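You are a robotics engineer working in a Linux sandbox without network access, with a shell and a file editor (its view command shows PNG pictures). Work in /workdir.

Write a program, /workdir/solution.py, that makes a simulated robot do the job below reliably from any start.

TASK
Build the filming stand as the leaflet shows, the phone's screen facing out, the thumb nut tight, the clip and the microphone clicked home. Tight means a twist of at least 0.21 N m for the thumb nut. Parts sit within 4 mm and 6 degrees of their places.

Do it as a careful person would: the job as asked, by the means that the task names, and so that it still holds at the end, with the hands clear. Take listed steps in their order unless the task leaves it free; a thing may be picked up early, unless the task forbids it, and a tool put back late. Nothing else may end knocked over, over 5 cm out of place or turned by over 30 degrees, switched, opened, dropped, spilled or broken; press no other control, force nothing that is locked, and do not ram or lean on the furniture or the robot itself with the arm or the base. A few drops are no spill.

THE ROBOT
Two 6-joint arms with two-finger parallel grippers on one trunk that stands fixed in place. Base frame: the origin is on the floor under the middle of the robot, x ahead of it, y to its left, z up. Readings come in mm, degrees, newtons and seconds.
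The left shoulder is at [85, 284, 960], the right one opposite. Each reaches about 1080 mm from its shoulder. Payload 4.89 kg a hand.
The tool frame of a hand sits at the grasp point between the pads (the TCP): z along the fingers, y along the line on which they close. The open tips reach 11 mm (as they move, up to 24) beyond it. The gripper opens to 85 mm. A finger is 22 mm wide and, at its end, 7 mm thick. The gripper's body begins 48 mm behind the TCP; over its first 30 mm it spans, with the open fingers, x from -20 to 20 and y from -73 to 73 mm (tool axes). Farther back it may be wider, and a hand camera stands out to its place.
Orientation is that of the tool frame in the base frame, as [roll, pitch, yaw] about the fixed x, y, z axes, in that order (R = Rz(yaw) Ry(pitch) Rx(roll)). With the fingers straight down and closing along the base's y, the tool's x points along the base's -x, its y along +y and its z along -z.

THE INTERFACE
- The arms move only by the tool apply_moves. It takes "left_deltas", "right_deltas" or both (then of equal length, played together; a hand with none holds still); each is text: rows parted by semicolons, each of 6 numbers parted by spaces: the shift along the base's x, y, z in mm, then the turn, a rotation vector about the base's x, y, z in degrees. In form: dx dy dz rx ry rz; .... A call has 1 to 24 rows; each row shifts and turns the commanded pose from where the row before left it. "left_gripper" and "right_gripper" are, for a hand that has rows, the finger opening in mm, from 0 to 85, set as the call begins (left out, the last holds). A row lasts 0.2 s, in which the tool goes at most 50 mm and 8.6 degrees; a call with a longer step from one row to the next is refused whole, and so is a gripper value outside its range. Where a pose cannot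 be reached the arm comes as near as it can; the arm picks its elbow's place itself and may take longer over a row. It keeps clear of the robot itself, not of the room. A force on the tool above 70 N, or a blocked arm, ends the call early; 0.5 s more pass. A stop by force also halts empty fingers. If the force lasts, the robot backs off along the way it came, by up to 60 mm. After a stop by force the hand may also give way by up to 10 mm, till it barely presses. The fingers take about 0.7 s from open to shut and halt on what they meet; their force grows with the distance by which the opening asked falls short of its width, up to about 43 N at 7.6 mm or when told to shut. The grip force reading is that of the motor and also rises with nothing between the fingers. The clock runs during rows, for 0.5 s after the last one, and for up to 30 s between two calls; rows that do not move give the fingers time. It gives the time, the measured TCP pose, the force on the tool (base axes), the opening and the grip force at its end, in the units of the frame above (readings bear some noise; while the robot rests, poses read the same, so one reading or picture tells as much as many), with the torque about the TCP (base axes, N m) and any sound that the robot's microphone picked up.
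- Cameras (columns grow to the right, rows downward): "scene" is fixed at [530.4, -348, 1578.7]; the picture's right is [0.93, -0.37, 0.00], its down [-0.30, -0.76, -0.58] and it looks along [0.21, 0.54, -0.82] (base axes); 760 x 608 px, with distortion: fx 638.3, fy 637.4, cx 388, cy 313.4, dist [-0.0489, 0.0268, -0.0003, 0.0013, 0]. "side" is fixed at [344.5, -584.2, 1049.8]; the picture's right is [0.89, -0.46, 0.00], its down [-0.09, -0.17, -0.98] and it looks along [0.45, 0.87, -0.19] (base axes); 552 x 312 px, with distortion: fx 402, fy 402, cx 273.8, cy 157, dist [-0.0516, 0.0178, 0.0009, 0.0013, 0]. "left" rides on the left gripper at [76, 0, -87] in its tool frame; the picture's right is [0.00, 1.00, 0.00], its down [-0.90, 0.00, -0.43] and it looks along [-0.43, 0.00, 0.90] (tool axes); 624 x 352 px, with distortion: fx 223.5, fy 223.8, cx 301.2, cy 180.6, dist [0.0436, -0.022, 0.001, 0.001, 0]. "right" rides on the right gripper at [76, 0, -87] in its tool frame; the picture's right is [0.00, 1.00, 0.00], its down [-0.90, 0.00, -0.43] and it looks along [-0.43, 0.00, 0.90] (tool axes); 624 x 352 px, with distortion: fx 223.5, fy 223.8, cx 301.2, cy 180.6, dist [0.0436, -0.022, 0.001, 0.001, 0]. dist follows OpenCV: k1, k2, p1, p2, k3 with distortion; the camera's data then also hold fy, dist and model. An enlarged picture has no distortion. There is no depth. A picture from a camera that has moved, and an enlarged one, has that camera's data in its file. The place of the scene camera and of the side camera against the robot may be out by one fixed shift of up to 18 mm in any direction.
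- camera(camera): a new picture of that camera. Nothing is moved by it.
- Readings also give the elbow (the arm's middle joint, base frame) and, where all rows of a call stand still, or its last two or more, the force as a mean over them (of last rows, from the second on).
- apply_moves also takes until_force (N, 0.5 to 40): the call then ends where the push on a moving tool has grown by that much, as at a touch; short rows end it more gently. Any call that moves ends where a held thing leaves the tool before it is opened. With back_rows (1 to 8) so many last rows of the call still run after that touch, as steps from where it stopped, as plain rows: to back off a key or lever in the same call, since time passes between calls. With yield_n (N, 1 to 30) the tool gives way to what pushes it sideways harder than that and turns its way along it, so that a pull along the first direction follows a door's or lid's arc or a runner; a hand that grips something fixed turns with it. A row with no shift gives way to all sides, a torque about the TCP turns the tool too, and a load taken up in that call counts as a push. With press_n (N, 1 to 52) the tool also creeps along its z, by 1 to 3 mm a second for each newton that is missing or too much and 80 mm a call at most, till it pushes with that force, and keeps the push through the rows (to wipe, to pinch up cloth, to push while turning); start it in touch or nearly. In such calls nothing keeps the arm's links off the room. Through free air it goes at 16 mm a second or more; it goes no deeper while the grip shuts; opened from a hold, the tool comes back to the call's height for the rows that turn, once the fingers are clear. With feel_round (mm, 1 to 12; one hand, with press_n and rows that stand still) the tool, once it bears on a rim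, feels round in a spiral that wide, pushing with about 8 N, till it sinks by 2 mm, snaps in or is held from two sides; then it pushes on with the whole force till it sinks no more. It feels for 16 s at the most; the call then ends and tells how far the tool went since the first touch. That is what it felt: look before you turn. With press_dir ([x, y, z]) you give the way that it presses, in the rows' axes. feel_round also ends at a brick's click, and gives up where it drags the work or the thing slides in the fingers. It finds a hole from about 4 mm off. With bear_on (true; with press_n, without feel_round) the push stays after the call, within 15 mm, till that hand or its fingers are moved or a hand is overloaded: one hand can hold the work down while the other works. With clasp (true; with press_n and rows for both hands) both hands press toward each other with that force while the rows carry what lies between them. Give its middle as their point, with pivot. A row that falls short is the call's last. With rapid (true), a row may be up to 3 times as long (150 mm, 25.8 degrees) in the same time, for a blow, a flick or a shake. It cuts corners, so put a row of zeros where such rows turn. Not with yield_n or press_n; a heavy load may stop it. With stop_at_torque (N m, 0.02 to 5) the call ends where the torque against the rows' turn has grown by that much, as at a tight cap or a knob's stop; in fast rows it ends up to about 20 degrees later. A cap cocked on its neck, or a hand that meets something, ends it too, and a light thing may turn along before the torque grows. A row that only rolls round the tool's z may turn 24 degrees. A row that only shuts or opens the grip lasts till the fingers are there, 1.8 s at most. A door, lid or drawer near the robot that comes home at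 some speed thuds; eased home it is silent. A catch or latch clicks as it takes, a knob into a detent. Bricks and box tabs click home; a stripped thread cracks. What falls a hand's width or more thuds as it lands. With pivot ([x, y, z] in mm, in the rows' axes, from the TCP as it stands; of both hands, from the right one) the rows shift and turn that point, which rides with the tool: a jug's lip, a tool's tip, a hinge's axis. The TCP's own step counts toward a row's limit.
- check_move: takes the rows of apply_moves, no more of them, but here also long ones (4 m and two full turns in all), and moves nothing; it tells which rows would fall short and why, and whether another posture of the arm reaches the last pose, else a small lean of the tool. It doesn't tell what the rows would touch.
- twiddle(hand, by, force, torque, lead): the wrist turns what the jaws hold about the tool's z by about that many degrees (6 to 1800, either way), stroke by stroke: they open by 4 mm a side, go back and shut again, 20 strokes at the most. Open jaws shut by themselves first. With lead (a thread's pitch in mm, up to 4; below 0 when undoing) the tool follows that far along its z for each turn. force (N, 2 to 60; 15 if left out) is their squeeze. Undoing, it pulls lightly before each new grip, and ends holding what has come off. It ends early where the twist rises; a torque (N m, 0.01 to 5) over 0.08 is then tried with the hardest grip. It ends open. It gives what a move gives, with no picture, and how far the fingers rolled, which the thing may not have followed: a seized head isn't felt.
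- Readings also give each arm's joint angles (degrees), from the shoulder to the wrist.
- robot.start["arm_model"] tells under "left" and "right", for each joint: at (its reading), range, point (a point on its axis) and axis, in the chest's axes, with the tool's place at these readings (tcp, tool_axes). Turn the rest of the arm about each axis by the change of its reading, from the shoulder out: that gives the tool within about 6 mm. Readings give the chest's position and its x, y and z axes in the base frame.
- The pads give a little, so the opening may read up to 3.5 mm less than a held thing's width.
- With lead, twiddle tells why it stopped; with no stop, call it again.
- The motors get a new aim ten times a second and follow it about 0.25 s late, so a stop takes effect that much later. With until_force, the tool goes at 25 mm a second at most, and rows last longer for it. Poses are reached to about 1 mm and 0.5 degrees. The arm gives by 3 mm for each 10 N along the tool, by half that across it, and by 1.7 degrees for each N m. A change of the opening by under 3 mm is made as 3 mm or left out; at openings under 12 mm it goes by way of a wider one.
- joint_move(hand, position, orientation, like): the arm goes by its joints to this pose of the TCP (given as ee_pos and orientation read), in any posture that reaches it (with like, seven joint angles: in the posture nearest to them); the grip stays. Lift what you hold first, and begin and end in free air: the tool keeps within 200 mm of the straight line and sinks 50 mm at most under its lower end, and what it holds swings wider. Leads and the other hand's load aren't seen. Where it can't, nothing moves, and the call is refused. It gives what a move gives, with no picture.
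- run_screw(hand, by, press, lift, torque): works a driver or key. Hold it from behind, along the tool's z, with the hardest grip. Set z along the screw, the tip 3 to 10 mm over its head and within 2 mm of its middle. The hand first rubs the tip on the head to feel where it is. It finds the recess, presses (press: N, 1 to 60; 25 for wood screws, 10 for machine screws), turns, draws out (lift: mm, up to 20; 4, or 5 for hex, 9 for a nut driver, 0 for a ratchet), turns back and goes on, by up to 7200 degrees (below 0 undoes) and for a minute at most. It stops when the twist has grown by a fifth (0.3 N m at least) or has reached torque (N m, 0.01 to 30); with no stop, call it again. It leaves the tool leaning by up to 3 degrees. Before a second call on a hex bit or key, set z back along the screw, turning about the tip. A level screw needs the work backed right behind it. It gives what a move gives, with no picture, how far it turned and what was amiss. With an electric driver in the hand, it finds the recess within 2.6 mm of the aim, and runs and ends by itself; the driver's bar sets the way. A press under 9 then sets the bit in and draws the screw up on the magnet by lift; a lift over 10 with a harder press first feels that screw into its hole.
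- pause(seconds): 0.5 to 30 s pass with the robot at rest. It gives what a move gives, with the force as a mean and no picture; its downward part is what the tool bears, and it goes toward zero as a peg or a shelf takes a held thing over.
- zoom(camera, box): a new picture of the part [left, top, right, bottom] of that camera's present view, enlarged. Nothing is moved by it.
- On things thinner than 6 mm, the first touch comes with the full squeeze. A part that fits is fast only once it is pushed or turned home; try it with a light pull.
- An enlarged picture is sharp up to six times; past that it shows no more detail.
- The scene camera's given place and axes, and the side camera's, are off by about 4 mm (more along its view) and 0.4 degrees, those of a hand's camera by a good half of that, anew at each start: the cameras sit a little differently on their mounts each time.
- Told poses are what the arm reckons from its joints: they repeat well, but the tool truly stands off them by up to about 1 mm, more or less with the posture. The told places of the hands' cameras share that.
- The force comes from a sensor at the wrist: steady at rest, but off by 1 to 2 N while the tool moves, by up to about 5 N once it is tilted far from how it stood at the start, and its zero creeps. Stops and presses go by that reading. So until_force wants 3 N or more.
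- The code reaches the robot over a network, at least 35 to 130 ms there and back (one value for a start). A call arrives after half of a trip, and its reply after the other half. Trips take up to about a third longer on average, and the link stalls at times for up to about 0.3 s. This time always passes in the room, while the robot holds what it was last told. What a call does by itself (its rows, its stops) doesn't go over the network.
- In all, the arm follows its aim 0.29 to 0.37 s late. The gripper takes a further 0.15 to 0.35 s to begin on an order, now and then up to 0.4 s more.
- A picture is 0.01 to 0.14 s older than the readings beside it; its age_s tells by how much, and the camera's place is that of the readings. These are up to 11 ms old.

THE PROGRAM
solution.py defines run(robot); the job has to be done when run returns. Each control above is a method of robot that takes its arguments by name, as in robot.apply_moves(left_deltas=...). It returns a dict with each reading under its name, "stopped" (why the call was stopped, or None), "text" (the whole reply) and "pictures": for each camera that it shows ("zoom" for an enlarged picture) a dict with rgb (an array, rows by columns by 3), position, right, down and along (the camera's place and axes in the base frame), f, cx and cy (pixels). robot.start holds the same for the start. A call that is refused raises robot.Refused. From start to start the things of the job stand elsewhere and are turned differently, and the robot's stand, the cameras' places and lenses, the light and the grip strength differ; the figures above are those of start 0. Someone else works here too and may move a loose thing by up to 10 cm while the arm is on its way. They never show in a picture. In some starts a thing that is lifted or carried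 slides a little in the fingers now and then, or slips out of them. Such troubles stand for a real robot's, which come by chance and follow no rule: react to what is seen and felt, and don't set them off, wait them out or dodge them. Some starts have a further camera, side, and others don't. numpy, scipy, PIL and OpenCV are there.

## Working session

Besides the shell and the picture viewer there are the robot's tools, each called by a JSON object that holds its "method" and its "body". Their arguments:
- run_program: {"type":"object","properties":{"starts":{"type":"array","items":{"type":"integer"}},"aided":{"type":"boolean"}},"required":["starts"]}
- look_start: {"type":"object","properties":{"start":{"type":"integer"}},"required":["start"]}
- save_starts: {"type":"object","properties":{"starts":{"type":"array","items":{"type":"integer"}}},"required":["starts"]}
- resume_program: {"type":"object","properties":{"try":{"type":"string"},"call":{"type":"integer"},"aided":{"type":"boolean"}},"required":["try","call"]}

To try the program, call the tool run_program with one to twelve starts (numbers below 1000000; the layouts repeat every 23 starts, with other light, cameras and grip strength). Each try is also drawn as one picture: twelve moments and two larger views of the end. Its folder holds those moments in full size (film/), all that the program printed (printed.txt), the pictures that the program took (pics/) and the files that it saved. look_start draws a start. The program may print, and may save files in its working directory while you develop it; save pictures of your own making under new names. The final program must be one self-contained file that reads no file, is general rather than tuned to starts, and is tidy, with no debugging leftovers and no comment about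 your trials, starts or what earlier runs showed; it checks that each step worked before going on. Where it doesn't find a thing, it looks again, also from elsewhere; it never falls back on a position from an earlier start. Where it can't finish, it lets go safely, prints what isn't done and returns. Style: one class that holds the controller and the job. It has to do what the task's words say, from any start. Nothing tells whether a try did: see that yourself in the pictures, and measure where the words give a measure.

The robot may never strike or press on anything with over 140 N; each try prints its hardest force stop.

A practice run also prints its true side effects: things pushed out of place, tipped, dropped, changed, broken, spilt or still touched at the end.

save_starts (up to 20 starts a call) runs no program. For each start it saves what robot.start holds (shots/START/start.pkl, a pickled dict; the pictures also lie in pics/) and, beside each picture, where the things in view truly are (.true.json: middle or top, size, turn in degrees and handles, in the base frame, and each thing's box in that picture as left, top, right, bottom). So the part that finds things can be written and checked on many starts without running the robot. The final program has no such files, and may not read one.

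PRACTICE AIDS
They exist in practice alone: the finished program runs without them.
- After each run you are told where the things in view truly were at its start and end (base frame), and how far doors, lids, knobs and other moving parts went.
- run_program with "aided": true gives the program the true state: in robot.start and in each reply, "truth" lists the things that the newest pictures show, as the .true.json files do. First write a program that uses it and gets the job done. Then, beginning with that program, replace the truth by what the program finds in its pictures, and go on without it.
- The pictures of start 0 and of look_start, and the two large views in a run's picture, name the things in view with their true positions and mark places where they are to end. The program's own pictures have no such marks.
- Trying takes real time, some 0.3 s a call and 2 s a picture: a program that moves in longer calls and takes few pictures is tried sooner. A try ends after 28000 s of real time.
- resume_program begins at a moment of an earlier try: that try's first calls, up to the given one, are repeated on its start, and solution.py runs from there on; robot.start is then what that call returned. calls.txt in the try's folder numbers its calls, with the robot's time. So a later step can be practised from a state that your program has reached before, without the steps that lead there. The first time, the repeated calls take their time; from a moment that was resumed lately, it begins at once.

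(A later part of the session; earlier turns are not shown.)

```bash
cd /workdir; cat src/h_grip.py src/c_parts.py src/a_head.py
```

```text
# ---------------------------------------------------------------- choosing grips

# The leaflet's steps: what each part goes on, its place there and how deep the two engage.
SEATS = {
    'bank': ('base', shift(0, -36, 16), 17.5), 'pole': ('base', shift(0, 30, 16), 55),
    'bar': ('pole', shift(0, -24.6, 119.9), 24), 'nut': ('bar', shift(0, 24.6, 11.9), 13),
    'cradle': ('bar', shift(0, -23.4, 11.9), 16), 'phone': ('cradle', shift(0, 0, 23.4), 24),
    'clip': ('cradle', shift(0, 4, 94.5), 14), 'light': ('bar', shift(114, 25.2, 11.9), 16),
    'battery': ('light', shift(0, 14.1, 21.1), 23), 'filter': ('light', shift(0, -20.1, 21.1), 52),
    'mic': ('bar', shift(-114, 24.6, 11.9), 22), 'foam': ('mic', shift(0, 0, 54), 30)}
# How far over its place a part leaves the fingers: the nut rests on its thread, the filter slides home.
LET_GO = dict.fromkeys(SEATS, 0.0) | {'nut': 7.4, 'filter': 7.0}
# Where parts are gripped: point, closing axis, width, how far the fingertips go past the point, cost.
GRIP_SITES = {
    'base': [((0, 30, 52), 'y', 14.7, 14, 0)],
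    'bank': [((0, 0, 44), 'y', 21.7, 12, 0), ((22, 0, 44), 'y', 21.7, 12, 0.3), ((-22, 0, 44), 'y', 21.7, 12, 0.3),
             ((0, 0, 30), 'z', 60, 9, 1)],
    'pole': [((0, 0, 100), 'y', 24, 10, 0), ((0, 0, 100), 'x', 31.9, 10, 0.1)],
    'bar': [((0, -5, 6), 'x', 32, 4.5, 0), ((32, 24.6, 6), 'y', 29.7, 4.5, 0.5), ((-32, 24.6, 6), 'y', 29.7, 4.5, 0.5)],
    'nut': [((0, 0, 11), 'y', 31.7, 6, 0)],
    'cradle': [((0, 9.5, 80), 'y', 7.7, 10, 0), ((0, 9.5, 70), 'x', 31.5, 3, 0.6)],
    'phone': [((31, 0, 54), 'y', 7.4, 12, 0), ((-31, 0, 54), 'y', 7.4, 12, 0), ((0, 0, 35.3), 'z', 70.7, 2.5, 1)],
    'clip': [((0, 3, 8), 'x', 27.8, 5.5, 0), ((0, 0, 7), 'y', 26.9, 5, 0.3)],
    'light': [((0, -8.55, 60), 'y', 18.4, 10, 0), ((0, -0.7, 9), 'x', 50, 6, 1), ((0, -7, 58), 'x', 71.7, 0, 1)],
    'battery': [((0, 3, 44), 'x', 38, 11, 0), ((0, 0, 40), 'x', 38, 8, 0.2), ((0, 0, 40), 'y', 19.6, 10, 0.2)],
    'filter': [((0, 0, 55), 'y', 2.7, 8, 0), ((0, 0, 42), 'x', 64.2, 0.5, 1)],
    'mic': [((0, 0, 42), 'y', 18, 9, 0)],
    'foam': [((0, 0, 20), 'y', 36, 8, 0)]}
JAW_AXES = {'x': turn('z', 90), 'y': np.eye(4), 'z': turn('x', 90)}
MOST_LEAN = 92.0
LIFT = 45.0


def opening_for(width, skew=0.0):
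    return min(width + 16 + 0.7 * abs(skew), 85.0)


def grips_for(name):
    """All tool poses, in a part's frame, in which the open hand fits round it."""
    shape, rows = SHAPES[name], []
    for point, axis, width, depth, cost in GRIP_SITES[name]:
        balls = hand_balls(opening_for(width))
        for angle, flip in product(range(-180, 180, 15), (0, 180)):
            slant = np.radians(abs((angle + 45) % 90 - 45))
            past = (depth - 11 * np.sin(slant)) / np.cos(slant)
            pose = (shift(*point) @ JAW_AXES[axis] @ turn('y', angle) @ DOWN @ turn('z', flip)
                    @ shift(z=past - tip_reach(width)))
            corners = place(inverse(pose), shape.corners)
            back = np.clip(tip_reach(width) - corners[:, 2].min(), 20, 55) + 25
            approach = pose @ shift(z=-np.linspace(0, back, 8))
            if clearance(place(approach, balls[:, :3]), balls[:, 3], [(shape, np.eye(4))]).min() > 1.5:
                rows.append((pose, width, back, cost + 0.5 * np.sin(slant), np.vstack([balls, hand_balls(width)])))
    return SimpleNamespace(**dict(zip(('pose', 'width', 'back', 'cost', 'balls'), map(np.array, zip(*rows)))))


def twins(name):
    """The turns about its own axis that leave a part as it is."""
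    return turn('z', np.arange(0, 360, PERIODS[name] or 15))


def part_balls(name):
    """Balls along the edges of a part."""
    points = SHAPES[name].point
    return np.c_[points[spread_out(points, 40)], np.full(40, 3.0)]


GRIPS = {name: grips_for(name) for name in GRIP_SITES}
PART_BALLS = {name: part_balls(name) for name in GRIP_SITES}


def key_poses(tools, back, rise):
    """The grip's pose twice, then poses on the way back and on the way up; even ones are gripping."""
    return np.stack([tools, tools, shift(z=rise / 2) @ tools, tools @ shift(z=-back / 2),
                     shift(z=rise) @ tools, tools @ shift(z=-back)], -3)


def standing(things):
    """Those things that reach up from the table, as against the table and what is below it."""
    return [(shape, pose) for shape, pose in things if place(pose, shape.middle)[2] > TABLE_HEIGHT]


def grip_options(name, pose, rise, things=None, most_lean=MOST_LEAN, skews=(0,)):
    """Per hand and grip, the best way to handle a part at a pose: cost, tool pose in the part's frame, skew.

    A skewed hand leans sideways and tips the part into line as it closes.
    Without things, only the arm's range and the table top are regarded.
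    """
    grips, count = GRIPS[name], len(twins(name))
    square = np.tile(twins(name)[:, None] @ grips.pose, (len(skews), 1, 1, 1))
    skews = np.repeat(skews, count)
    local = square @ (shift(z=12) @ turn('x', skews) @ shift(z=-12))[:, None]
    tools = pose @ local
    leaning, sloping = 180 - lean(tools), np.abs(square[..., :3, 1] @ pose[2, :3])
    way, index = np.nonzero((leaning < most_lean) & (sloping < 0.3))
    tools, balls = tools[way, index], grips.balls[index]
    lowest = ((balls[..., :3] * tools[:, None, 2, :3]).sum(-1) - balls[..., 3]).min(1) + tools[:, 2, 3]
    way, index, tools = (array[lowest > TABLE_HEIGHT + 0.8] for array in (way, index, tools))
    basic = grips.cost[index] + 0.6 * (leaning[way, index] / 45) ** 2 + 3 * sloping[way, index] + np.abs(skews[way]) / 12
    poses = key_poses(tools, grips.back[index], rise)
    costs = np.full((2, *local.shape[:2]), np.inf)
    for h, hand in enumerate(HANDS):
        joints = joints_for(hand, poses if things else poses[:, 3:])
        total = basic + strain(joints).max(1)
        for width, skew in product(np.unique(grips.width), np.unique(skews)) if things else ():
            some = np.isfinite(total) & (grips.width[index] == width) & (skews[way] == skew)
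            shut, wide = hand_balls(width), hand_balls(opening_for(width, skew))
            gaps = np.minimum(arm_gap(hand, joints[some, ::2], shut, standing(things)),
                              arm_gap(hand, joints[some, 1::2], wide, standing(things))).min(1)
            clear = (gaps > 1) & (arm_gap(hand, joints[some, 1], wide, [*things, (SHAPES[name], pose)]) > 0.5)
            total[some] += np.where(clear, 2 * np.exp((1 - gaps) / 3), np.inf)
        costs[h, way, index] = total
    best = costs.argmin(1)
    return SimpleNamespace(cost=costs.min(1), grip=local[best, np.arange(len(grips.pose))], skew=skews[best])


def pick_options(name, pose, things):
    """The ways to pick a part up; skewed ones are regarded only where square ones are hard."""
    options = grip_options(name, pose, LIFT, things)
    if options.cost.min() > 2.5 and name not in SLOT_PARTS:
        return grip_options(name, pose, LIFT, things, skews=(0, -10, 10, -20, 20, -30, 30))
    return options


def seat_options(name, seat, things=None):
    """The ways to mount a part; the nut has to be turned from straight above."""
    return grip_options(name, seat @ shift(z=LET_GO[name]), SEATS[name][2] + 20 - LET_GO[name], things,
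                        5 if name == 'nut' else MOST_LEAN)


def plan_move(name, hand, index, taking, leaving, spot=None):
    """A move of a part, by one hand and grip, to a spot on the table or else to its seat."""
    width = GRIPS[name].width[index]
    return SimpleNamespace(
        name=name, hand=HANDS[hand], index=index, width=width, opening=opening_for(width, taking.skew[hand, index]),
        back=GRIPS[name].back[index], take=taking.grip[hand, index], leave=leaving.grip[hand, index], spot=spot,
        outdated=False)


def room_at(poses, points, table, things):
    """Per pose, how far some points of a part are from the table's edges and from what stands on it."""
    points = place(poses, points)
    to_edge = SHAPES['table'].half[:2] - np.abs(place(inverse(table), points.reshape(-1, 3))[:, :2])
    return np.minimum(to_edge.reshape(len(poses), -1).min(1), clearance(points, 0.0, standing(things), 40.0))


def free_spots(name, table, things, upright, count=120):
    """Poses in which a part can be put down on the table with room round it."""
    chance, spots = np.random.default_rng(0), []
    for resting in RESTING[name]:
        if lean(resting) < 10 or not (upright or name in SLOT_PARTS):
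            middle = place(resting, SHAPES[name].middle) * [1, 1, 0]
            x, y, yaw = chance.uniform((-600, -320, 0), (400, 100, 360), (15 * count, 3)).T
            poses = table @ shift(x, y) @ turn('z', yaw) @ shift(*-middle) @ resting
            spots += list(poses[room_at(poses, PART_BALLS[name][:, :3], table, things) > 30][:count])
    return spots


def base_sites(base, table, fixed, loose):
    """Poses for the base near the one it has: the effort of each move, and the loose parts in its way."""
    steps = np.r_[-200:-49:20, -40:41:10, 60:201:20]
    x, y, yaw = np.array(list(product(steps, steps, (0, -12, 12, -25, 25, -50, 50, -90, 90, 180))), float).T
    sites = shift(x, y) @ base @ turn('z', yaw)
    efforts = np.hypot(x, y) / 60 + np.abs(yaw) / 50 + 2 * ((np.hypot(x, y) > 45) | (np.abs(yaw) > 25))
    plate = grid(np.linspace(-72, 72, 9), np.linspace(-55, 55, 7), 8).reshape(-1, 3)
    free = room_at(sites, plate, table, fixed) > 17
    sites, efforts, names = sites[free], efforts[free], np.array(list(loose))
    blocked = np.array([room_at(sites, plate, table, [(SHAPES[name], loose[name])]) < 17 for name in names]).T
    efforts += 2.5 * blocked.sum(1)
    return [(sites[i], efforts[i], names[blocked[i]].tolist()) for i in np.argsort(efforts)]


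def joint_points(name, pose, target, height=60):
    """Points on the lower end of a part, both where it is and where it is going."""
    points = PART_BALLS[name][:, :3]
    return place(np.array([pose, target]), points[points[:, 2] < height]).reshape(-1, 3)


def cheapest_route(costs, goals):
    """The moves (state reached, hand, grip) that lead from state 0 to the best end.

    costs: per state, hand and grip; goals: per state, the cost of ending there.
    """
    flat, values, moves = costs.reshape(len(costs), -1), [goals], []
    for _ in range(3):
        arriving = flat + values[-1][:, None]
        leaving = flat + arriving.min(0) + 2.5
        moves.append((leaving.argmin(1), arriving.argmin(0)))
        values.append(np.minimum(leaving.min(1), goals))
    route, state = [], 0
    for (grip, target), value in zip(moves[::-1], values[::-1]):
        if value[state] < goals[state]:
            route.append((target[grip[state]], *np.unravel_index(grip[state], costs.shape[1:])))
            state = route[-1][0]
    return route

# ---------------------------------------------------------------- the parts
# Each part stands on z = 0 the way it is mounted, its length along x and its front toward -y.

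def wall(x, y, z, bevel=None):
    """Box between pairs of limits; bevel = (axis, end, width, height) cuts a lead-in at its top."""
    corners = np.array(list(product(x, y, z)), float)
    if bevel is None:
        return corners
    axis, end, width, height = bevel
    limits = (x, y)[axis]
    cut = (corners[:, axis] == limits[end]) & (corners[:, 2] == z[1])
    lower, inner = corners[cut] - [0, 0, height], corners[cut].copy()
    inner[:, axis] += width * np.sign(limits[1 - end] - limits[end])
    return np.vstack([corners[~cut], lower, inner])


def both_ends(*pieces):
    return [piece * [side, 1, 1] for piece in pieces for side in (1, -1)]


SHAPES = {
    'base': model(
        block(160, 125, 2.1, 16, radius=18),
        (block(99.3, 29.4, 16, 33.5, y=-36, radius=3), block(94.1, 24.1, 16, 33.5, y=-36)),
        block(21.7, 14.7, 16, 70.9, y=30, chamfer=1.3), spacing=3),
    'bank': model(pillow(91.85, 21.7, 0, 60, 4)),
    'pole': model(
        block(39.7, 31.7, 0, 62.4, radius=4.4), block(31.9, 24, 62.4, 119.9, radius=3),
        block(23.7, 11.8, 119.9, 131.4, chamfer=1.35), lathe((7.85, 131.4), (7.85, 141.4), (6, 144))),
    'bar': model(
        (block(265.6, 29.7, 0, 11.9, y=24.6, radius=9), block(24.8, 12.3, 0, 11.9, y=24.6)),
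        np.vstack([block(32, 21, 0, 11.9, y=-28.8, radius=8), block(32, 2, 0, 11.9, y=8.75)]),
        block(20, 8.7, 11.9, 28, y=-23.4, chamfer=1.0),
        block(19.5, 10, 11.9, 28, x=114, y=24.6, chamfer=1.0),
        lathe((6, 11.9), (6, 31), (3.5, 34), x=-114) + [0, 24.6, 0], spacing=2.5),
    'nut': model((lathe((31.7, 5.3), (31.7, 17)), lathe((9.3, 5.3), (9.3, 17))),
                 lathe((26, 0), (26, 5.3)), spacing=1.5),
    'cradle': model(
        block(40, 28, 0, 17.5, radius=4), block(156, 16.8, 17.5, 23.4), block(31.5, 7.7, 17.5, 94.5, y=9.5),
        block(17.8, 7, 94.5, 108.2, y=9.5, chamfer=1),
        *both_ends(wall((74.3, 78), (-8.4, 8.4), (23.4, 47.5), (0, 0, 2, 3)),
                   wall((64.7, 74.3), (-8.4, -4.65), (23.4, 47.5), (1, 1, 2, 3)),
                   wall((64.7, 74.3), (4.65, 8.4), (23.4, 47.5), (1, 0, 2, 3)))),
    'phone': model(pillow(147, 7.4, 0, 70.7, 3)),
    'clip': model(
        (block(27.8, 15.9, 0, 15.6, y=5.5, radius=3), block(18.9, 8.4, 0, 15.6, y=5.5)),
        pillow(27.8, 11.6, 0, 11.6, 1.8, y=-7.65), spacing=1.5),
    'light': model(
        block(50, 44, 0, 18, y=-0.7, radius=4), block(76, 55, 18, 21.1),
        np.vstack([block(71.7, 18.4, 21.1, 67.6, y=-8.55), block(66, 12.6, 67.6, 73.3, y=-8.55)]),
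        (block(46.2, 27, 21.1, 43.6, y=14.1), block(39.1, 21.1, 21.1, 43.6, y=14.1)),
        *both_ends(wall((32.75, 38), (-27.5, -17.75), (21.1, 57.7), (0, 0, 3.3, 6)),
                   wall((26.85, 32.75), (-27.5, -22.4), (21.1, 57.7), (1, 1, 3.3, 6)))),
    'battery': model(pillow(38, 19.6, 0, 55.7, 3)),
    'filter': model(pillow(64.2, 2.7, 0, 61.85, 0.7)),
    'mic': model(lathe((27.7, 0), (27.7, 11.7)), lathe((18, 11.7), (18, 57.7)),
                 lathe((17.1, 57.7), (17.1, 79.9), (12.2, 83.7))),
    'foam': model(lathe((36, 0), (36, 29), (35.2, 33.5), (33, 38), (29.2, 41.8), (24, 44.7), (17, 46.3), (8, 47))),
    'rest': model(
        wall((-60, 60), (-35, 35), (0, 6)), wall((-60, 60), (-35, -25), (6, 22)),
        wall((-60, 60), (-15, 17), (6, 22)), wall((-60, 60), (22, 35), (6, 22)), spacing=3),
    'leaflet': model(wall((-210, 210), (0, 2), (0, 299)), spacing=8),
    'table': model(wall((-670, 670), (-355, 355), (-1, 0)), spacing=10),
}
"""Builds the filming stand of the leaflet with a two-armed robot.

Parts are found by fitting edge models to camera pictures. Every grasp and path is
planned against a model of the room, and every step is measured before the next one.
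Units are millimetres, degrees and newtons; poses are 4x4 matrices.
"""
from itertools import product
from types import SimpleNamespace

import cv2
import numpy as np
from scipy.spatial import ConvexHull
from scipy.spatial.transform import Rotation


# ---------------------------------------------------------------- rigid motions

def turn(axis, degrees):
    """Pose (or stack of poses) that turns about the x, y or z axis."""
    i, j = {'x': (1, 2), 'y': (2, 0), 'z': (0, 1)}[axis]
    c, s = np.cos(np.radians(degrees)), np.sin(np.radians(degrees))
    pose = np.tile(np.eye(4), np.shape(degrees) + (1, 1))
    pose[..., i, i], pose[..., i, j], pose[..., j, i], pose[..., j, j] = c, -s, s, c
    return pose


def shift(x=0.0, y=0.0, z=0.0):
    origin = np.stack(np.broadcast_arrays(x, y, z), -1)
    return frame(np.eye(3), origin)


def frame(rotation, origin):
    pose = np.tile(np.eye(4), np.shape(origin)[:-1] + (1, 1))
    pose[..., :3, :3], pose[..., :3, 3] = rotation, origin
    return pose


def inverse(pose):
    back = pose[..., :3, :3].swapaxes(-1, -2)
    return frame(back, -(back @ pose[..., :3, 3:])[..., 0])


def place(pose, points):
    """Points moved by a pose, or by each of a stack of poses."""
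    origin = pose[:3, 3] if pose.ndim == 2 else pose[..., None, :3, 3]
    return np.asarray(points, float) @ pose[..., :3, :3].swapaxes(-1, -2) + origin


def from_twist(twist):
    """Pose from a shift and a rotation vector."""
    return frame(Rotation.from_rotvec(twist[3:], degrees=True).as_matrix(), twist[:3])


def to_twist(pose):
    return np.r_[pose[:3, 3], Rotation.from_matrix(pose[:3, :3]).as_rotvec(degrees=True)]


def pose_step(start, end):
    """Shift and turn, along and about the robot's axes, from one pose to another."""
    return to_twist(frame(end[:3, :3] @ start[:3, :3].T, end[:3, 3] - start[:3, 3]))


def apply_step(pose, step):
    return frame(from_twist(step)[:3, :3] @ pose[:3, :3], pose[:3, 3] + step[:3])


def heading(pose):
    return np.degrees(np.arctan2(pose[..., 1, 0], pose[..., 0, 0]))


def lean(pose):
    """Angle between a pose's z axis and the vertical."""
    return np.degrees(np.arccos(np.clip(pose[..., 2, 2], -1, 1)))


def unit(vectors):
    return vectors / (np.linalg.norm(vectors, axis=-1, keepdims=True) + 1e-12)
```

```bash
cd /workdir; cat src/d_fit.py src/b_shape.py
```

```text
# ---------------------------------------------------------------- fitting models to pictures

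def make_view(source, picture, camera, centres, radii, things):
    """A picture with its camera's pose, the things known then and the depth of the robot in it."""
    rgb = picture['rgb']
    view = SimpleNamespace(
        source=source, rgb=rgb, tone=cv2.GaussianBlur(rgb.astype(np.float32), (0, 0), 0.8), camera=camera,
        f=picture['f'], centre=np.array([picture['cx'], picture['cy']]), size=np.array(rgb.shape[1::-1]),
        cover=np.full(rgb.shape[:2], 1e6, np.float32), things=things, maps={}, white=None)
    rays, angles = centres - camera[:3, 3], np.radians(np.arange(0, 360, 30))[:, None]
    across = unit(np.cross(rays, camera[:3, 1] + 0.01))[:, None]
    rims = np.cos(angles) * across + np.sin(angles) * np.cross(unit(rays)[:, None], across)
    pixels, depths = project(view, centres[:, None] + (1.05 * radii[:, None, None] + 2) * rims)
    for i in np.argsort(-depths.mean(1)):
        if np.linalg.norm(rays[i]) > radii[i] and depths[i].max() > 20:
            cv2.fillConvexPoly(view.cover, contour(pixels[i]), float(depths[i].mean()))
    return view


def contour(pixels):
    return cv2.convexHull(pixels.clip(-3e4, 3e4).round().astype(np.int32))


def project(view, points):
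    """Pixels and depths of points given in the robot's frame."""
    local = place(inverse(view.camera), points)
    depth = np.maximum(local[..., 2], 1.0)
    return view.centre + view.f * local[..., :2] / depth[..., None], depth


def picture_spots(lens, local):
    """Where points in a camera's frame lie in its plain picture, as fractions of the picture's size."""
    flat = local[..., :2] / local[..., 2:].clip(1)
    square = (flat ** 2).sum(-1, keepdims=True).clip(None, 2.5)
    pixels = flat * (1 + square * (lens['dist'][0] + square * lens['dist'][1])) * lens['f'] + (lens['cx'], lens['cy'])
    return pixels / lens['rgb'].shape[1::-1]


def sample(image, pixels):
    """Values of an image at the nearest pixels."""
    return image[(pixels[..., 1] + 0.5).clip(0, image.shape[0] - 1).astype(int),
                 (pixels[..., 0] + 0.5).clip(0, image.shape[1] - 1).astype(int)]


def unblocked(points, eye, things):
    """Which points none of the named things hides from the eye."""
    seen = np.ones(len(points), bool)
    for name, pose in things.items():
        back = inverse(pose)
        seen[seen] = ~hidden(SHAPES[name], place(back, points[seen]), place(back, eye), -0.3)
    return seen


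def without(things, *names):
    return {name: pose for name, pose in things.items() if name not in names}


def in_sight(view, points):
    """Which points lie in the picture and aren't hidden by the robot."""
    pixels, depth = project(view, points)
    return ((pixels > 3) & (pixels < view.size - 4)).all(-1) & (depth < sample(view.cover, pixels))


def edge_candidates(name, pose, view, reach):
    """The picture's edges within reach (mm) of each visible sample of a model's edges."""
    shape, eye = SHAPES[name], view.camera[:3, 3]
    index = visible(shape, place(inverse(pose), eye))
    points = place(pose, shape.point[index])
    pixels, depth = project(view, points)
    along = project(view, points + shape.tangent[index] @ pose[:3, :3].T)[0] - pixels
    keep = in_sight(view, points) & (np.linalg.norm(along, axis=1) > 0.25 * view.f / depth)
    keep[keep] = unblocked(points[keep], eye, without(view.things, name))
    if keep.sum() < 5:
        return None
    index, pixels, along, scale = index[keep], pixels[keep], unit(along[keep]), view.f / depth[keep]
    normal = along[:, ::-1] * [1, -1]
    half = int(np.clip(reach * np.median(scale), 3, 45)) + 2
    steps = np.arange(-half, half + 1)
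    profile = 0
    for aside in (-2, 0, 2):
        line = ((pixels + aside * along)[:, None] + steps[:, None] * normal[:, None]).astype(np.float32)
        profile += cv2.remap(view.tone, line[..., 0], line[..., 1], cv2.INTER_CUBIC,
                             borderMode=cv2.BORDER_REPLICATE) / 3
    slope = np.sqrt(((profile[:, 2:] - profile[:, :-2]) ** 2).mean(2)) / 2
    before, here, after = slope[:, :-2], slope[:, 1:-1], slope[:, 2:]
    contrast = here / (profile[:, 2:-2].mean(2) + 25)
    peaks = np.where((here > before) & (here >= after), contrast, 0)
    offset = steps[2:-2] + 0.5 * (before - after) / np.minimum(before - 2 * here + after, -1e-9)
    best = np.argsort(-peaks, axis=1)[:, :6]
    peaks, offset = np.take_along_axis(peaks, best, 1), np.take_along_axis(offset, best, 1)
    floor = 0.008 + 2.0 * np.percentile(contrast, 25)
    strength = peaks ** 3 / (peaks ** 3 + floor ** 3) * (peaks / peaks[:, :1].clip(1e-6)) ** 0.3
    return SimpleNamespace(view=view, points=shape.point[index], length=shape.weight[index], normal=normal,
                           scale=scale, strength=strength,
                           found=(pixels * normal).sum(1)[:, None] + offset.clip(-half, half))


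def edge_pull(match, in_camera, blur):
    """Per sample: gap to its edge (mm), its weight and the way (camera frame) that closes it."""
    view, local = match.view, place(in_camera, match.points)
    flat = local[:, :2] / local[:, 2:]
    gaps = (match.found - ((view.centre + view.f * flat) * match.normal).sum(1)[:, None])
    gaps /= match.scale[:, None]
    likely = match.strength * np.exp(-0.5 * (gaps / np.maximum(blur, 0.7 / match.scale[:, None])) ** 2)
    total = likely.sum(1)
    share = match.length / max(match.length.sum(), 40) * total / (total + 0.25)
    return SimpleNamespace(gap=(likely * gaps).sum(1) / (total + 1e-9), local=local, support=likely.max(1),
                           way=np.c_[match.normal, -(match.normal * flat).sum(1)],
                           weight=share / (0.04 ** 2 + (0.08 / match.scale) ** 2))


def guess(name, pose, spread, views, pivot=None):
    """A pose to be refined in some views.

    spread: how far it may be off, as shifts along and turns about the axes of the frame
    pivot (by default the robot's axes at the part's middle).
    """
    pivot = shift(*place(pose, SHAPES[name].middle)) if pivot is None else pivot
    return SimpleNamespace(name=name, first=pose, pose=pose, spread=spread, views=views, pivot=pivot,
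                           support=0.0, seen=0.0)


def fit(guesses, mounts=None, reach=2.5):
    """Moves the guesses till their models' edges lie on those in their views.

    mounts tells for each camera how far its pose may be off; the errors found are returned.
    Each guess gets its pose, its change, the doubt that remains, the number of edge samples
    in sight and the share of them that the pictures support.
    """
    sources = sorted({view.source for item in guesses for view in item.views})
    spreads = [item.spread for item in guesses] + [(mounts or {}).get(s, [1e-4] * 6) for s in sources]
    prior = np.concatenate(spreads, dtype=float) ** -2
    state, normal = np.zeros((len(spreads), 6)), np.diag(prior)
    errors = {source: np.eye(4) for source in sources}

    def in_camera(item, view):
        return inverse(view.camera @ errors[view.source]) @ item.pose

    for span in (reach, min(reach, 1.2)):
        matches = [(i, edge_candidates(item.name, view.camera @ in_camera(item, view), view, span + 0.5))
                   for i, item in enumerate(guesses) for view in item.views]
        for blur in np.geomspace(span / 2, 0.2, 9):
            normal, pull, tally = np.diag(prior), -prior * state.ravel(), np.zeros((len(guesses), 2))
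            for i, match in matches:
                if match is None:
                    continue
                item, view = guesses[i], match.view
                edge = edge_pull(match, in_camera(item, view), blur)
                to_pivot = inverse(item.pivot) @ view.camera @ errors[view.source]
                way = edge.way @ to_pivot[:3, :3].T
                slope = np.c_[way, np.radians(np.cross(place(to_pivot, edge.local) - state[i, :3], way)),
                              -edge.way, -np.radians(np.cross(edge.local, edge.way))]
                columns = np.r_[6 * i + np.arange(6), 6 * (len(guesses) + sources.index(view.source)) + np.arange(6)]
                normal[np.ix_(columns, columns)] += slope.T @ (slope * edge.weight[:, None])
                pull[columns] += slope.T @ (edge.weight * edge.gap)
                tally[i] += edge.support @ match.length, match.length.sum()
            state += np.linalg.solve(normal, pull).reshape(-1, 6)
            errors = dict(zip(sources, map(from_twist, state[len(guesses):])))
            for item, change, (supported, seen) in zip(guesses, state, tally):
                item.pose = item.pivot @ from_twist(change) @ inverse(item.pivot) @ item.first
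                item.change, item.support, item.seen = change, supported / max(seen, 1), seen
    for item, doubt in zip(guesses, np.sqrt(np.diag(np.linalg.inv(normal))).reshape(-1, 6)):
        item.doubt = doubt
    return errors


def stitch(tiles):
    """One picture from overlapping enlargements of the four quarters of a view."""
    f = np.mean([tile['f'] for tile in tiles])
    spans = np.array([[-tile['cx'], -tile['cy'], tile['rgb'].shape[1] - tile['cx'] - 1,
                       tile['rgb'].shape[0] - tile['cy'] - 1] for tile in tiles])
    spans *= np.array([f / tile['f'] for tile in tiles])[:, None]
    low = np.sort(spans[:, :2], axis=0)[1]
    size = tuple((np.sort(spans[:, 2:], axis=0)[-2] - low).astype(int))
    total, weights = 0, 0
    for tile, span in zip(tiles, spans):
        warp = np.c_[np.eye(2) * f / tile['f'], span[:2] - low]
        ramp = np.outer(*(np.bartlett(n) + 1e-3 for n in tile['rgb'].shape[:2])) ** 4
        weight = cv2.warpAffine(ramp, warp, size)[..., None] + 1e-30
        total += weight * cv2.warpAffine(tile['rgb'], warp, size, flags=cv2.INTER_CUBIC,
                                         borderMode=cv2.BORDER_REPLICATE)
        weights += weight
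    return dict(rgb=(total / weights).round().astype(np.uint8), f=f, cx=-low[0], cy=-low[1])

# ---------------------------------------------------------------- solid models

def outline(width, depth, z, radius=0.0, steps=4):
    """Corner points of a level rectangle with rounded corners."""
    angles = np.linspace(0, np.pi / 2, steps + 1)
    x = width / 2 - radius + radius * np.cos(angles)
    y = depth / 2 - radius + radius * np.sin(angles)
    return np.vstack([np.c_[a * x, b * y, 0 * x + z] for a, b in product((-1, 1), repeat=2)])


def block(width, depth, low, high, x=0.0, y=0.0, radius=0.0, chamfer=0.0):
    """Upright prism, optionally with rounded corners and a chamfered top."""
    rings = [outline(width, depth, z, radius) for z in (low, high - chamfer)]
    rings.append(outline(width - 2 * chamfer, depth - 2 * chamfer, high, max(radius - chamfer, 0)))
    return np.vstack(rings) + [x, y, 0]


def pillow(width, depth, low, high, radius, y=0.0):
    """Box with all its edges rounded."""
    rings = []
    for angle in np.linspace(0, np.pi / 2, 5):
        inset, rise = radius * (1 - np.cos(angle)), radius * (1 - np.sin(angle))
        rings += [outline(width - 2 * inset, depth - 2 * inset, z, radius - inset)
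                  for z in (low + rise, high - rise)]
    return np.vstack(rings) + [0, y, 0]


def lathe(*profile, x=0.0):
    """Solid of revolution through (diameter, height) pairs."""
    return np.vstack([outline(d, d, z, d / 2, steps=8) for d, z in profile]) + [x, 0, 0]


def convex(points):
    """Face planes and edges (two ends, two face normals) of the hull of some points."""
    hull = ConvexHull(np.unique(np.round(points, 6), axis=0))
    edges = []
    for face, neighbours in enumerate(hull.neighbors):
        for corner, other in enumerate(neighbours):
            normals = hull.equations[[face, other], :3]
            if other > face and normals[0] @ normals[1] < 0.9999:
                edges.append([*hull.points[np.delete(hull.simplices[face], corner)], *normals])
    return SimpleNamespace(planes=np.unique(np.round(hull.equations, 4), axis=0),
                           edges=np.array(edges), corners=hull.points[hull.vertices])


def depth_inside(solid, points):
    return -(points @ solid.planes[:, :3].T + solid.planes[:, 3]).max(1)


def contains(bodies, points):
    inside = np.zeros(len(points), bool)
    for solid, hole in bodies:
        inside |= (depth_inside(solid, points) > 0) & (hole is None or depth_inside(hole, points) < 0)
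    return inside


def edge_samples(solid, spacing):
    """Rows of (point, tangent, one normal, the other normal, length) along all edges."""
    rows = []
    for start, end, one, other in solid.edges:
        length = np.linalg.norm(end - start)
        count = int(np.ceil(length / spacing))
        rows += [[*start + (end - start) * (i + 0.5) / count, *(end - start) / length,
                  *one, *other, length / count] for i in range(count)]
    return np.array(rows)


def model(*pieces, spacing=2.0):
    """Edge model of a union of convex pieces; a pair of pieces is a solid and its hole."""
    bodies = [(convex(p[0]), convex(p[1])) if isinstance(p, tuple) else (convex(p), None)
              for p in pieces]
    rows = np.vstack([edge_samples(s, spacing) for body in bodies for s in body if s is not None])
    point, tangent, one, other = (rows[:, i:i + 3] for i in (0, 3, 6, 9))
    sharp = (one * other).sum(1) < np.cos(np.radians(24))
    # An edge is real unless the material around it is solid, empty or one flat face.
    middle, across = unit(one + other), unit(one - other)
    ring = np.array([contains(bodies, point + 0.2 * (np.cos(a) * middle + np.sin(a) * across))
                     for a in np.radians(np.arange(3, 360, 15))])
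    filled = ring.sum(0)
    real = (filled > 0) & (filled < len(ring)) & (~sharp | (2 * filled != len(ring)))
    corners = np.vstack([solid.corners for solid, _ in bodies])
    return SimpleNamespace(
        bodies=bodies, point=point[real], tangent=tangent[real], one=one[real], other=other[real],
        sharp=sharp[real], weight=rows[real, 12] / spacing, corners=corners, templates={},
        middle=(corners.min(0) + corners.max(0)) / 2, half=np.ptp(corners, axis=0) / 2,
        boxes=np.array([rounded_box(solid.corners) for solid, _ in bodies]))


def rounded_box(corners):
    """Middle, half sizes and radius of the upright edges of the box around some points."""
    middle, half = (corners.min(0) + corners.max(0)) / 2, np.ptp(corners, axis=0) / 2
    gap = half[:2].sum() - np.abs(corners - middle)[:, :2].sum(1).max()
    return np.r_[middle, half, min(gap / (2 - np.sqrt(2)), *half[:2])]


def crossing(solid, points, rays, grow):
    """Distances along the rays at which they enter and leave a convex solid."""
    gap = points @ solid.planes[:, :3].T + solid.planes[:, 3] - grow
    rate = rays @ solid.planes[:, :3].T + 1e-9
    distance = -gap / rate
    return (np.where(rate < 0, distance, 0).max(1).clip(0), np.where(rate > 0, distance, 1e9).min(1))


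def hidden(shape, points, eye, grow=-0.05):
    """Which points the shape hides from the eye, all given in the shape's frame."""
    rays = unit(eye - points)
    near = np.linalg.norm(np.cross(shape.middle - points, rays), axis=1) < np.linalg.norm(shape.half) + 1
    points, rays, blocked = points[near], rays[near], np.zeros(len(points), bool)
    for solid, hole in shape.bodies if near.any() else ():
        enter, leave = crossing(solid, points, rays, grow)
        through = leave > enter
        if hole is not None:
            first, last = crossing(hole, points, rays, 0.02)
            through &= (enter < first) | (leave > last)
        blocked[near] |= through
    return blocked


def visible(shape, eye):
    """Indices of the edge samples that show from the eye, given in the shape's frame."""
    rays = eye - shape.point
    rim = (rays * shape.one).sum(1) * (rays * shape.other).sum(1) < 0
    index = np.flatnonzero(shape.sharp | rim)
    return index[~hidden(shape, shape.point[index], eye)]



def box_gaps(boxes, points):
    """Signed distance of each point from the nearest of some rounded boxes."""
    beyond = np.abs(points[:, None] - boxes[:, :3]) - boxes[:, 3:6]
    x, y, z = beyond[..., 0] + boxes[:, 6], beyond[..., 1] + boxes[:, 6], beyond[..., 2]
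    side = np.hypot(x.clip(0), y.clip(0)) + np.maximum(x, y).clip(None, 0) - boxes[:, 6]
    return (np.hypot(side.clip(0), z.clip(0)) + np.maximum(side, z).clip(None, 0)).min(1)


def clearance(centres, radii, things, far=30.0):
    """Least gap, up to far, between each set of balls and a list of (shape, pose)."""
    gaps, radii = np.full(centres.shape[:-1], far), np.broadcast_to(radii, centres.shape[:-1])
    flat = centres.reshape(-1, 3)
    low, high = flat.min(0, initial=1e6) - radii.max(initial=0), flat.max(0, initial=-1e6) + radii.max(initial=0)
    for shape, pose in things:
        middle, half = place(pose, shape.middle), np.abs(pose[:3, :3]) @ shape.half + far
        if (middle + half > low).all() and (middle - half < high).all():
            local = place(inverse(pose), flat).reshape(centres.shape)
            beyond = np.abs(local - shape.middle) - shape.half
            near = np.maximum(np.maximum(beyond[..., 0], beyond[..., 1]), beyond[..., 2]) < radii + far
            gaps[near] = np.minimum(gaps[near], box_gaps(shape.boxes, local[near]) - radii[near])
    return gaps.min(-1)


def obstacle(boxes):
    """A shape that is only to be kept clear of, from rows of rounded boxes."""
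    low, high = (boxes[:, :3] - boxes[:, 3:6]).min(0), (boxes[:, :3] + boxes[:, 3:6]).max(0)
    return SimpleNamespace(boxes=boxes, middle=(low + high) / 2, half=(high - low) / 2)


def spread_out(points, count):
    """Indices of some points that cover them all evenly."""
    chosen, distance = [], np.full(len(points), np.inf)
    for _ in range(count):
        chosen.append(distance.argmax())
        distance = np.minimum(distance, np.linalg.norm(points - points[chosen[-1]], axis=1))
    return np.array(chosen)
```

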